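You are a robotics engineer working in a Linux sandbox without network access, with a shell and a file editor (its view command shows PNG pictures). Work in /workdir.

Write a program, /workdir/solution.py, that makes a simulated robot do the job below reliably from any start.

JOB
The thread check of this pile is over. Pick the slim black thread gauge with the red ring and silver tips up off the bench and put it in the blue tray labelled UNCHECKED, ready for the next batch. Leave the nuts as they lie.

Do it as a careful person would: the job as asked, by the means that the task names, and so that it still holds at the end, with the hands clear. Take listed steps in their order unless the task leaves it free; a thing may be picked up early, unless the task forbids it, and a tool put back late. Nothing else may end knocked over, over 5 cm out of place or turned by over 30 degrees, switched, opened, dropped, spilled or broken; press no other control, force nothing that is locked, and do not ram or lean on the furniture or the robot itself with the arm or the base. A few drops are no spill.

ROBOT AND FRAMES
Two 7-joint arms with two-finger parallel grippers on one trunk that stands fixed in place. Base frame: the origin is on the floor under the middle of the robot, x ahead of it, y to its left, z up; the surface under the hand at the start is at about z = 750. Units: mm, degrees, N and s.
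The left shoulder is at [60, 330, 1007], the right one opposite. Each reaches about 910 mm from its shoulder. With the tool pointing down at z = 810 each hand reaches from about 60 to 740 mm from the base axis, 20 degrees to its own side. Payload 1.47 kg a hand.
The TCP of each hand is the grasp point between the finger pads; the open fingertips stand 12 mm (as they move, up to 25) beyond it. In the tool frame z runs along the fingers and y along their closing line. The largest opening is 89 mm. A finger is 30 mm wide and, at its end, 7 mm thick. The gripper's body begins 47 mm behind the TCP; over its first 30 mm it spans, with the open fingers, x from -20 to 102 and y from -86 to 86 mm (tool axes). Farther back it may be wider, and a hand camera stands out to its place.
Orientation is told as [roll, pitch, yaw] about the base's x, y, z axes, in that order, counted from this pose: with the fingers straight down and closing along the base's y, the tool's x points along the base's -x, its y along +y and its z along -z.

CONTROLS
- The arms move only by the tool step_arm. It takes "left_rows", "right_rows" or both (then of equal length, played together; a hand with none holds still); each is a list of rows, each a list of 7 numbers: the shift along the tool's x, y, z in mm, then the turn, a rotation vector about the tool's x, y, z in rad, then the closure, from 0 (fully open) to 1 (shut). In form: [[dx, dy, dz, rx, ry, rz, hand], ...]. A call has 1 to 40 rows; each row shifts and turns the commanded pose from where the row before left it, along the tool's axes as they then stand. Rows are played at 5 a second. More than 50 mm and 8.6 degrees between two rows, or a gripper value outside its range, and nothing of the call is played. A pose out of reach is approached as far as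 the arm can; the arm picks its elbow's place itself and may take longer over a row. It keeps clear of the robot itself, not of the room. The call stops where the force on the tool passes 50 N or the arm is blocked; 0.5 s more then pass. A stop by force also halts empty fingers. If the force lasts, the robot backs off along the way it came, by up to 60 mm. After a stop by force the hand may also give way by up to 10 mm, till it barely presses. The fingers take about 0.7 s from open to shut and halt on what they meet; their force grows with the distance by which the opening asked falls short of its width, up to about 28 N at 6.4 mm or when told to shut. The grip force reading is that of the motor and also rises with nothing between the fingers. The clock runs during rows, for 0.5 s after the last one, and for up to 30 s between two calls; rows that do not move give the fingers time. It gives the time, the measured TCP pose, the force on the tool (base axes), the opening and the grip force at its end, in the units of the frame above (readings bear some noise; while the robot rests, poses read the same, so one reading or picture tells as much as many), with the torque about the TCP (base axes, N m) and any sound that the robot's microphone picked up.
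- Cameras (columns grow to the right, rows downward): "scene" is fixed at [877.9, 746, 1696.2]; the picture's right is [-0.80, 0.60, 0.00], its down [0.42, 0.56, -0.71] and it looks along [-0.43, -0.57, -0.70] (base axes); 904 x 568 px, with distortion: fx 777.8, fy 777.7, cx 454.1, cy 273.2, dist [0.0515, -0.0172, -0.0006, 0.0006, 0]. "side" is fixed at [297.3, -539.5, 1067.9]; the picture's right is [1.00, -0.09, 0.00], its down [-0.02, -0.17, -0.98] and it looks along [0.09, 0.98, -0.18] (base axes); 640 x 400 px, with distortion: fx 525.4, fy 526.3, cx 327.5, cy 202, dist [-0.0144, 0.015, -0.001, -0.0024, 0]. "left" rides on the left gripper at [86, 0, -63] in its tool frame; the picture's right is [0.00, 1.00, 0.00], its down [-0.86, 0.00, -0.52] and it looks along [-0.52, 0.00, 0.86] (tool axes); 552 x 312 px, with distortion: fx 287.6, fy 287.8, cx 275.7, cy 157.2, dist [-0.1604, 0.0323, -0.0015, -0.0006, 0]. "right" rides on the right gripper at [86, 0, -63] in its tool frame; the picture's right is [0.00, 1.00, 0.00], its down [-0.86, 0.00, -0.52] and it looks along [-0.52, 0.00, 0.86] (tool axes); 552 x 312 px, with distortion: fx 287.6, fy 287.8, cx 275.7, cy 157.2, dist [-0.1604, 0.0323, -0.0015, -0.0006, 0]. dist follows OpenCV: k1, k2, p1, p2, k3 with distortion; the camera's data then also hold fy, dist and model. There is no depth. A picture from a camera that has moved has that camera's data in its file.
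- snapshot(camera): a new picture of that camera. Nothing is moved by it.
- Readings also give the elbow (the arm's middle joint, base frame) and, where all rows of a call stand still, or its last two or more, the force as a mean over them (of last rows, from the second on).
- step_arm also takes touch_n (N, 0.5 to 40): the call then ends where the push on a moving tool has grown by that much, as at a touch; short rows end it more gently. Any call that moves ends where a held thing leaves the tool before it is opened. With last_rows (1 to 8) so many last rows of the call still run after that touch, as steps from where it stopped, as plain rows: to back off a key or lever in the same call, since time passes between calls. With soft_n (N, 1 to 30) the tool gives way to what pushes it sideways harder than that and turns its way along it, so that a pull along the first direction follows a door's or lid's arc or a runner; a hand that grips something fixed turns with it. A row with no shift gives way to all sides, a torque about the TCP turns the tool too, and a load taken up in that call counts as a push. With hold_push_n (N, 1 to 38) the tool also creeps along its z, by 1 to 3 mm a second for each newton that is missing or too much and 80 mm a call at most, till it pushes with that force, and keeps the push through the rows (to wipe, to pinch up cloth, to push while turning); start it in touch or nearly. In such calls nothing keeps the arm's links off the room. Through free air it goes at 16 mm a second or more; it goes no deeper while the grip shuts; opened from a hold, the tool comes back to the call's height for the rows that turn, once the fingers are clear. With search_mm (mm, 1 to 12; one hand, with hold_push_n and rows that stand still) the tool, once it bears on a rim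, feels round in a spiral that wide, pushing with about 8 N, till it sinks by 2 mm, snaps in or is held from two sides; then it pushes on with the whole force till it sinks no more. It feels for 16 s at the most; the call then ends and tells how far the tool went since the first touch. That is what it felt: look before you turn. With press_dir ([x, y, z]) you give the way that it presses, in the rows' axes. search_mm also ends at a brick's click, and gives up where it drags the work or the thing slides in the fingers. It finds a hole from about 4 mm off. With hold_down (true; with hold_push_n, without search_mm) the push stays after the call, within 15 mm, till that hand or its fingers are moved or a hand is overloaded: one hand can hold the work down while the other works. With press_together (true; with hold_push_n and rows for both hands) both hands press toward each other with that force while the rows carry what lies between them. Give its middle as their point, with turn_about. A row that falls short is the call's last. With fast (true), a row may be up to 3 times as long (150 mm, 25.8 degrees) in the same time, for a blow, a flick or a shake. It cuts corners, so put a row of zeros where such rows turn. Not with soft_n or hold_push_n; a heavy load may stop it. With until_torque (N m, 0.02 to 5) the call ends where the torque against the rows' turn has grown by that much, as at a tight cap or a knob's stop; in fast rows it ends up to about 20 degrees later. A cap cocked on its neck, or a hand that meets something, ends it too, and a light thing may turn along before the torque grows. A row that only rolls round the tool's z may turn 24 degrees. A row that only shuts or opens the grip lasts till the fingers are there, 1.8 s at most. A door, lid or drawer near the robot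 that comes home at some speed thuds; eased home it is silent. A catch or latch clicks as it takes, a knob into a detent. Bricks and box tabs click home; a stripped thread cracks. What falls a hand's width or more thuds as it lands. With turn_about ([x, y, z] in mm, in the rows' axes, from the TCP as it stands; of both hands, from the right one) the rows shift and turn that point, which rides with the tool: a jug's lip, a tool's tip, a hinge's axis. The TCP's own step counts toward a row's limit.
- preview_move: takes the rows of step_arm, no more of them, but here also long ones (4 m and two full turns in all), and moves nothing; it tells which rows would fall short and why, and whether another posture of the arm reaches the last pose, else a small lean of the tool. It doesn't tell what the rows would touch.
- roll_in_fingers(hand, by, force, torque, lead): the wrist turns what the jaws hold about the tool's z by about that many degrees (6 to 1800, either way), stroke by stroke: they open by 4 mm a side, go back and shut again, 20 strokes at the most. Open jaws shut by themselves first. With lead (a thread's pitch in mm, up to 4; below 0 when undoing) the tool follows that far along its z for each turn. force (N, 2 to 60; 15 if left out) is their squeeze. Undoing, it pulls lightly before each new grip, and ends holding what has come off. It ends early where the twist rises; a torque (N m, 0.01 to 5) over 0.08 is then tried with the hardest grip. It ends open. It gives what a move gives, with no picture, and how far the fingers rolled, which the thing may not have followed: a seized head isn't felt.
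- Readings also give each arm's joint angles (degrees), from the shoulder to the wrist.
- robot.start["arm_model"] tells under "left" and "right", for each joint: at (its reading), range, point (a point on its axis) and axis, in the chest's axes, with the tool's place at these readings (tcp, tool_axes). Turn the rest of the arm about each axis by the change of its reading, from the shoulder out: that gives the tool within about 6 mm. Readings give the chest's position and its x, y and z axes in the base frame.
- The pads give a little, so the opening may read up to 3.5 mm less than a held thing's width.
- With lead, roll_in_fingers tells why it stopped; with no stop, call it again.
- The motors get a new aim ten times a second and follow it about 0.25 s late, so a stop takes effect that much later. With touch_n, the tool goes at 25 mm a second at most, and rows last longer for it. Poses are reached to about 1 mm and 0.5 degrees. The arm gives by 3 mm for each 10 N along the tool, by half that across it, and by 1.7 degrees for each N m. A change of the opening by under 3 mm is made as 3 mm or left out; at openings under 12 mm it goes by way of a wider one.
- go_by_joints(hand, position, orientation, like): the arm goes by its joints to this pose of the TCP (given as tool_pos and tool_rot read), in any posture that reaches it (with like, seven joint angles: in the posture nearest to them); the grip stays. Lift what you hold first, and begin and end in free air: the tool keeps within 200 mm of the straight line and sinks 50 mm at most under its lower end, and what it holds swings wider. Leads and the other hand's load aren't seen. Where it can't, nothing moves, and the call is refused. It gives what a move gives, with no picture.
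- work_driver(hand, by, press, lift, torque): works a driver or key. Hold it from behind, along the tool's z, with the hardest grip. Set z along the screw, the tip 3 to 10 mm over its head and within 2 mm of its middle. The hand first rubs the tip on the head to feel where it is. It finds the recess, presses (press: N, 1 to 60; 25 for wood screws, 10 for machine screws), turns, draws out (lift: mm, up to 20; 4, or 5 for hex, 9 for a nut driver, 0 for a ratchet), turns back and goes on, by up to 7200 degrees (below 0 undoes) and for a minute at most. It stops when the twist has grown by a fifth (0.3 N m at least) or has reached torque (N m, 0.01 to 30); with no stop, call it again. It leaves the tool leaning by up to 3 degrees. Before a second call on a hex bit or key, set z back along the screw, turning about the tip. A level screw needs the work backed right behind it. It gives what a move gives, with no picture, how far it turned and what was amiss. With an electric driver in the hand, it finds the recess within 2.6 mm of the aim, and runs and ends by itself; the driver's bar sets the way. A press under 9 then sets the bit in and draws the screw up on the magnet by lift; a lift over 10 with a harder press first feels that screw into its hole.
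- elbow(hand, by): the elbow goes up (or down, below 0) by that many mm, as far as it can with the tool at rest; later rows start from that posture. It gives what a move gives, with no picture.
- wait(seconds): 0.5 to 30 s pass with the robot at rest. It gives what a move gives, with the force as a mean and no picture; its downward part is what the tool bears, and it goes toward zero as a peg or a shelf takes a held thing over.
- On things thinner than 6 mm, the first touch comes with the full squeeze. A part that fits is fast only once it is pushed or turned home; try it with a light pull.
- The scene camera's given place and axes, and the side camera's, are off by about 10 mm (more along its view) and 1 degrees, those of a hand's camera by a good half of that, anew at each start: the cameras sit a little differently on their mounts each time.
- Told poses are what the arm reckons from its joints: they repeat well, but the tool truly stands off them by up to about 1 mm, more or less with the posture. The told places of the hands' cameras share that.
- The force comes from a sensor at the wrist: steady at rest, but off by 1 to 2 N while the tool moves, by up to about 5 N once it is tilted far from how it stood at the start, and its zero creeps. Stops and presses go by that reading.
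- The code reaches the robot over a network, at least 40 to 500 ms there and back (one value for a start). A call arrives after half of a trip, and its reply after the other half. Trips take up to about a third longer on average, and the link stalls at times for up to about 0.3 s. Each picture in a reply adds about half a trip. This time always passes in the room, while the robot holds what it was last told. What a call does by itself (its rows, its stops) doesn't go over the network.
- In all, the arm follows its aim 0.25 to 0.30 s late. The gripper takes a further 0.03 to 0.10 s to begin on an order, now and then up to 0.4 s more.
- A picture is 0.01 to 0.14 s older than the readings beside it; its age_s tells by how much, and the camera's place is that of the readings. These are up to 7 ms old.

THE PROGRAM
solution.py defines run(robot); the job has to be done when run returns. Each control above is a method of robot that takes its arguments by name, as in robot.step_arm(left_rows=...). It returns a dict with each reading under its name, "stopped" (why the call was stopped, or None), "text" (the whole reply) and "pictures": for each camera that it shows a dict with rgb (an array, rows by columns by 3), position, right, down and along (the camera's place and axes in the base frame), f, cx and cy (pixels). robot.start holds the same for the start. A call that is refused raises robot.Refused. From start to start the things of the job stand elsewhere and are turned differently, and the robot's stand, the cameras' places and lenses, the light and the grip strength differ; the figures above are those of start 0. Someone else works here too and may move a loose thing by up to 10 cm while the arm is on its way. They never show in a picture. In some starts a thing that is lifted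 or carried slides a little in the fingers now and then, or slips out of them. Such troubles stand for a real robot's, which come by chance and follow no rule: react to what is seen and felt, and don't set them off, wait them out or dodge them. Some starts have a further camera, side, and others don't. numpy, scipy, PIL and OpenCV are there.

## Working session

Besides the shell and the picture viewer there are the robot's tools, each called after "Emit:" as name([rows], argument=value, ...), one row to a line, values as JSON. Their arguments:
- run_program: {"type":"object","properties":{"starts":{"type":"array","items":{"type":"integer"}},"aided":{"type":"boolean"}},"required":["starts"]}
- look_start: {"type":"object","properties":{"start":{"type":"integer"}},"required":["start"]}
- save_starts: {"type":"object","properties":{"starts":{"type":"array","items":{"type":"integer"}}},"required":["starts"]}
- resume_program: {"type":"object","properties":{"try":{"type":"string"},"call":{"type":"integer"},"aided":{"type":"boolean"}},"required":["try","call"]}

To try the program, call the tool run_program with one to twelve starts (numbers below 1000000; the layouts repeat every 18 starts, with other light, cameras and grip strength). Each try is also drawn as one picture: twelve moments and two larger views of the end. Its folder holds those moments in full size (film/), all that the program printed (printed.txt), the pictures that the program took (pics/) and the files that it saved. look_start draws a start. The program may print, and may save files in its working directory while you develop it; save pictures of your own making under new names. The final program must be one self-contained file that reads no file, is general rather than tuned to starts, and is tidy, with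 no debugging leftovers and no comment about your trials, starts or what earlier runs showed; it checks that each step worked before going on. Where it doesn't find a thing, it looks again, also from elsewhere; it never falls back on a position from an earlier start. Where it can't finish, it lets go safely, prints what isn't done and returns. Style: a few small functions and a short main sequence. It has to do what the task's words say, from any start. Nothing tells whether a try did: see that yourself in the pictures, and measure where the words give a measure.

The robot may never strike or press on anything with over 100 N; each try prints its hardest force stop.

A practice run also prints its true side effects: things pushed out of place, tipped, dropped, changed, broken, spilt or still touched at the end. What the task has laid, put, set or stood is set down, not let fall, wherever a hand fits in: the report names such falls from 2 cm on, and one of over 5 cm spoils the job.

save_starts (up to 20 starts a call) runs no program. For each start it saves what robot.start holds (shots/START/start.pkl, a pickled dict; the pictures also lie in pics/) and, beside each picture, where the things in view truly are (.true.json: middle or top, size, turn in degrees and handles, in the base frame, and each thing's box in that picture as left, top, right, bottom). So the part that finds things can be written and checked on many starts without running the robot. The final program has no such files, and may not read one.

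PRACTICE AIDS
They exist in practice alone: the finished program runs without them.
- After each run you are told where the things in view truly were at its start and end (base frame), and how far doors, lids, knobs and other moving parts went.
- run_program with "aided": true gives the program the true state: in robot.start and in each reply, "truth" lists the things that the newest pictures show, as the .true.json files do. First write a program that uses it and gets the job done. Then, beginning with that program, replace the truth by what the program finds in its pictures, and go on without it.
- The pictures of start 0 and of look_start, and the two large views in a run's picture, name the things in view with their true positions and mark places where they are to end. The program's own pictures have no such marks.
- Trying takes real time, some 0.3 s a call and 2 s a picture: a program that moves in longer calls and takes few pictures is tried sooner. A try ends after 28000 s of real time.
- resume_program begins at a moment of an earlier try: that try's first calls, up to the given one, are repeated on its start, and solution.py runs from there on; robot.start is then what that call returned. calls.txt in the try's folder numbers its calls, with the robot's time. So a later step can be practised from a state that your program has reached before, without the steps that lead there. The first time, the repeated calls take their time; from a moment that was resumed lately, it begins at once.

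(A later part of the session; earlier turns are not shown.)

View /workdir/runs/020_start252013/film.png

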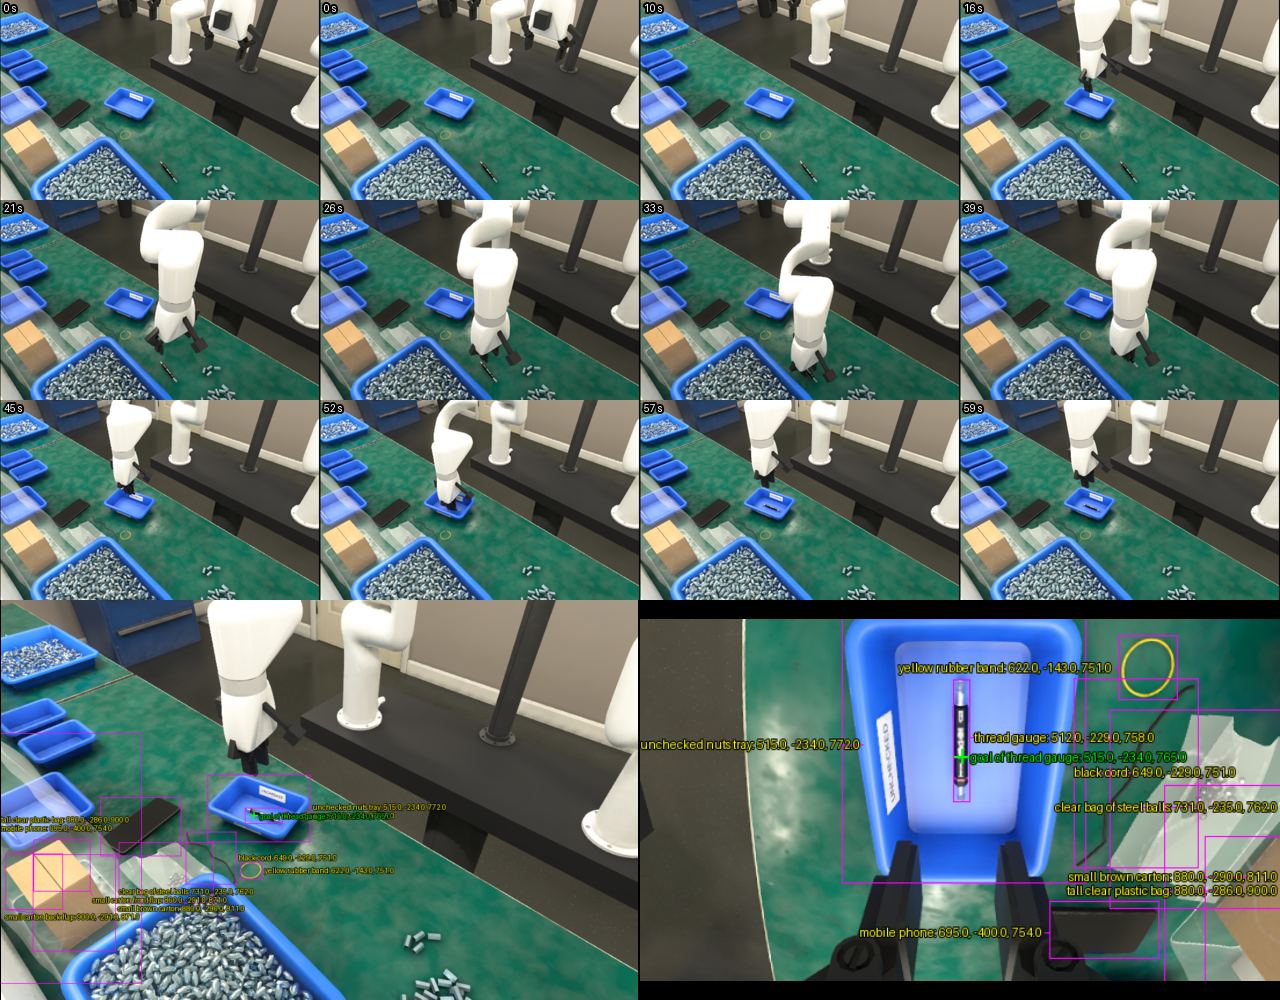

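```bash
cd /workdir && md5sum solution.py dev/core.py && python3 -m py_compile solution.py && echo compiled && wc -l solution.py && grep -nE "truth|open\(|pickle|imwrite|imread|np\.load|\.save\(" solution.py; ls runs | tail -4
```

```text
bf04837d45272df7fa4b9b2b9d96c8a3  solution.py
bf04837d45272df7fa4b9b2b9d96c8a3  dev/core.py
compiled
546 solution.py
020_start270014
020_start288015
020_start306016
020_start324017
```

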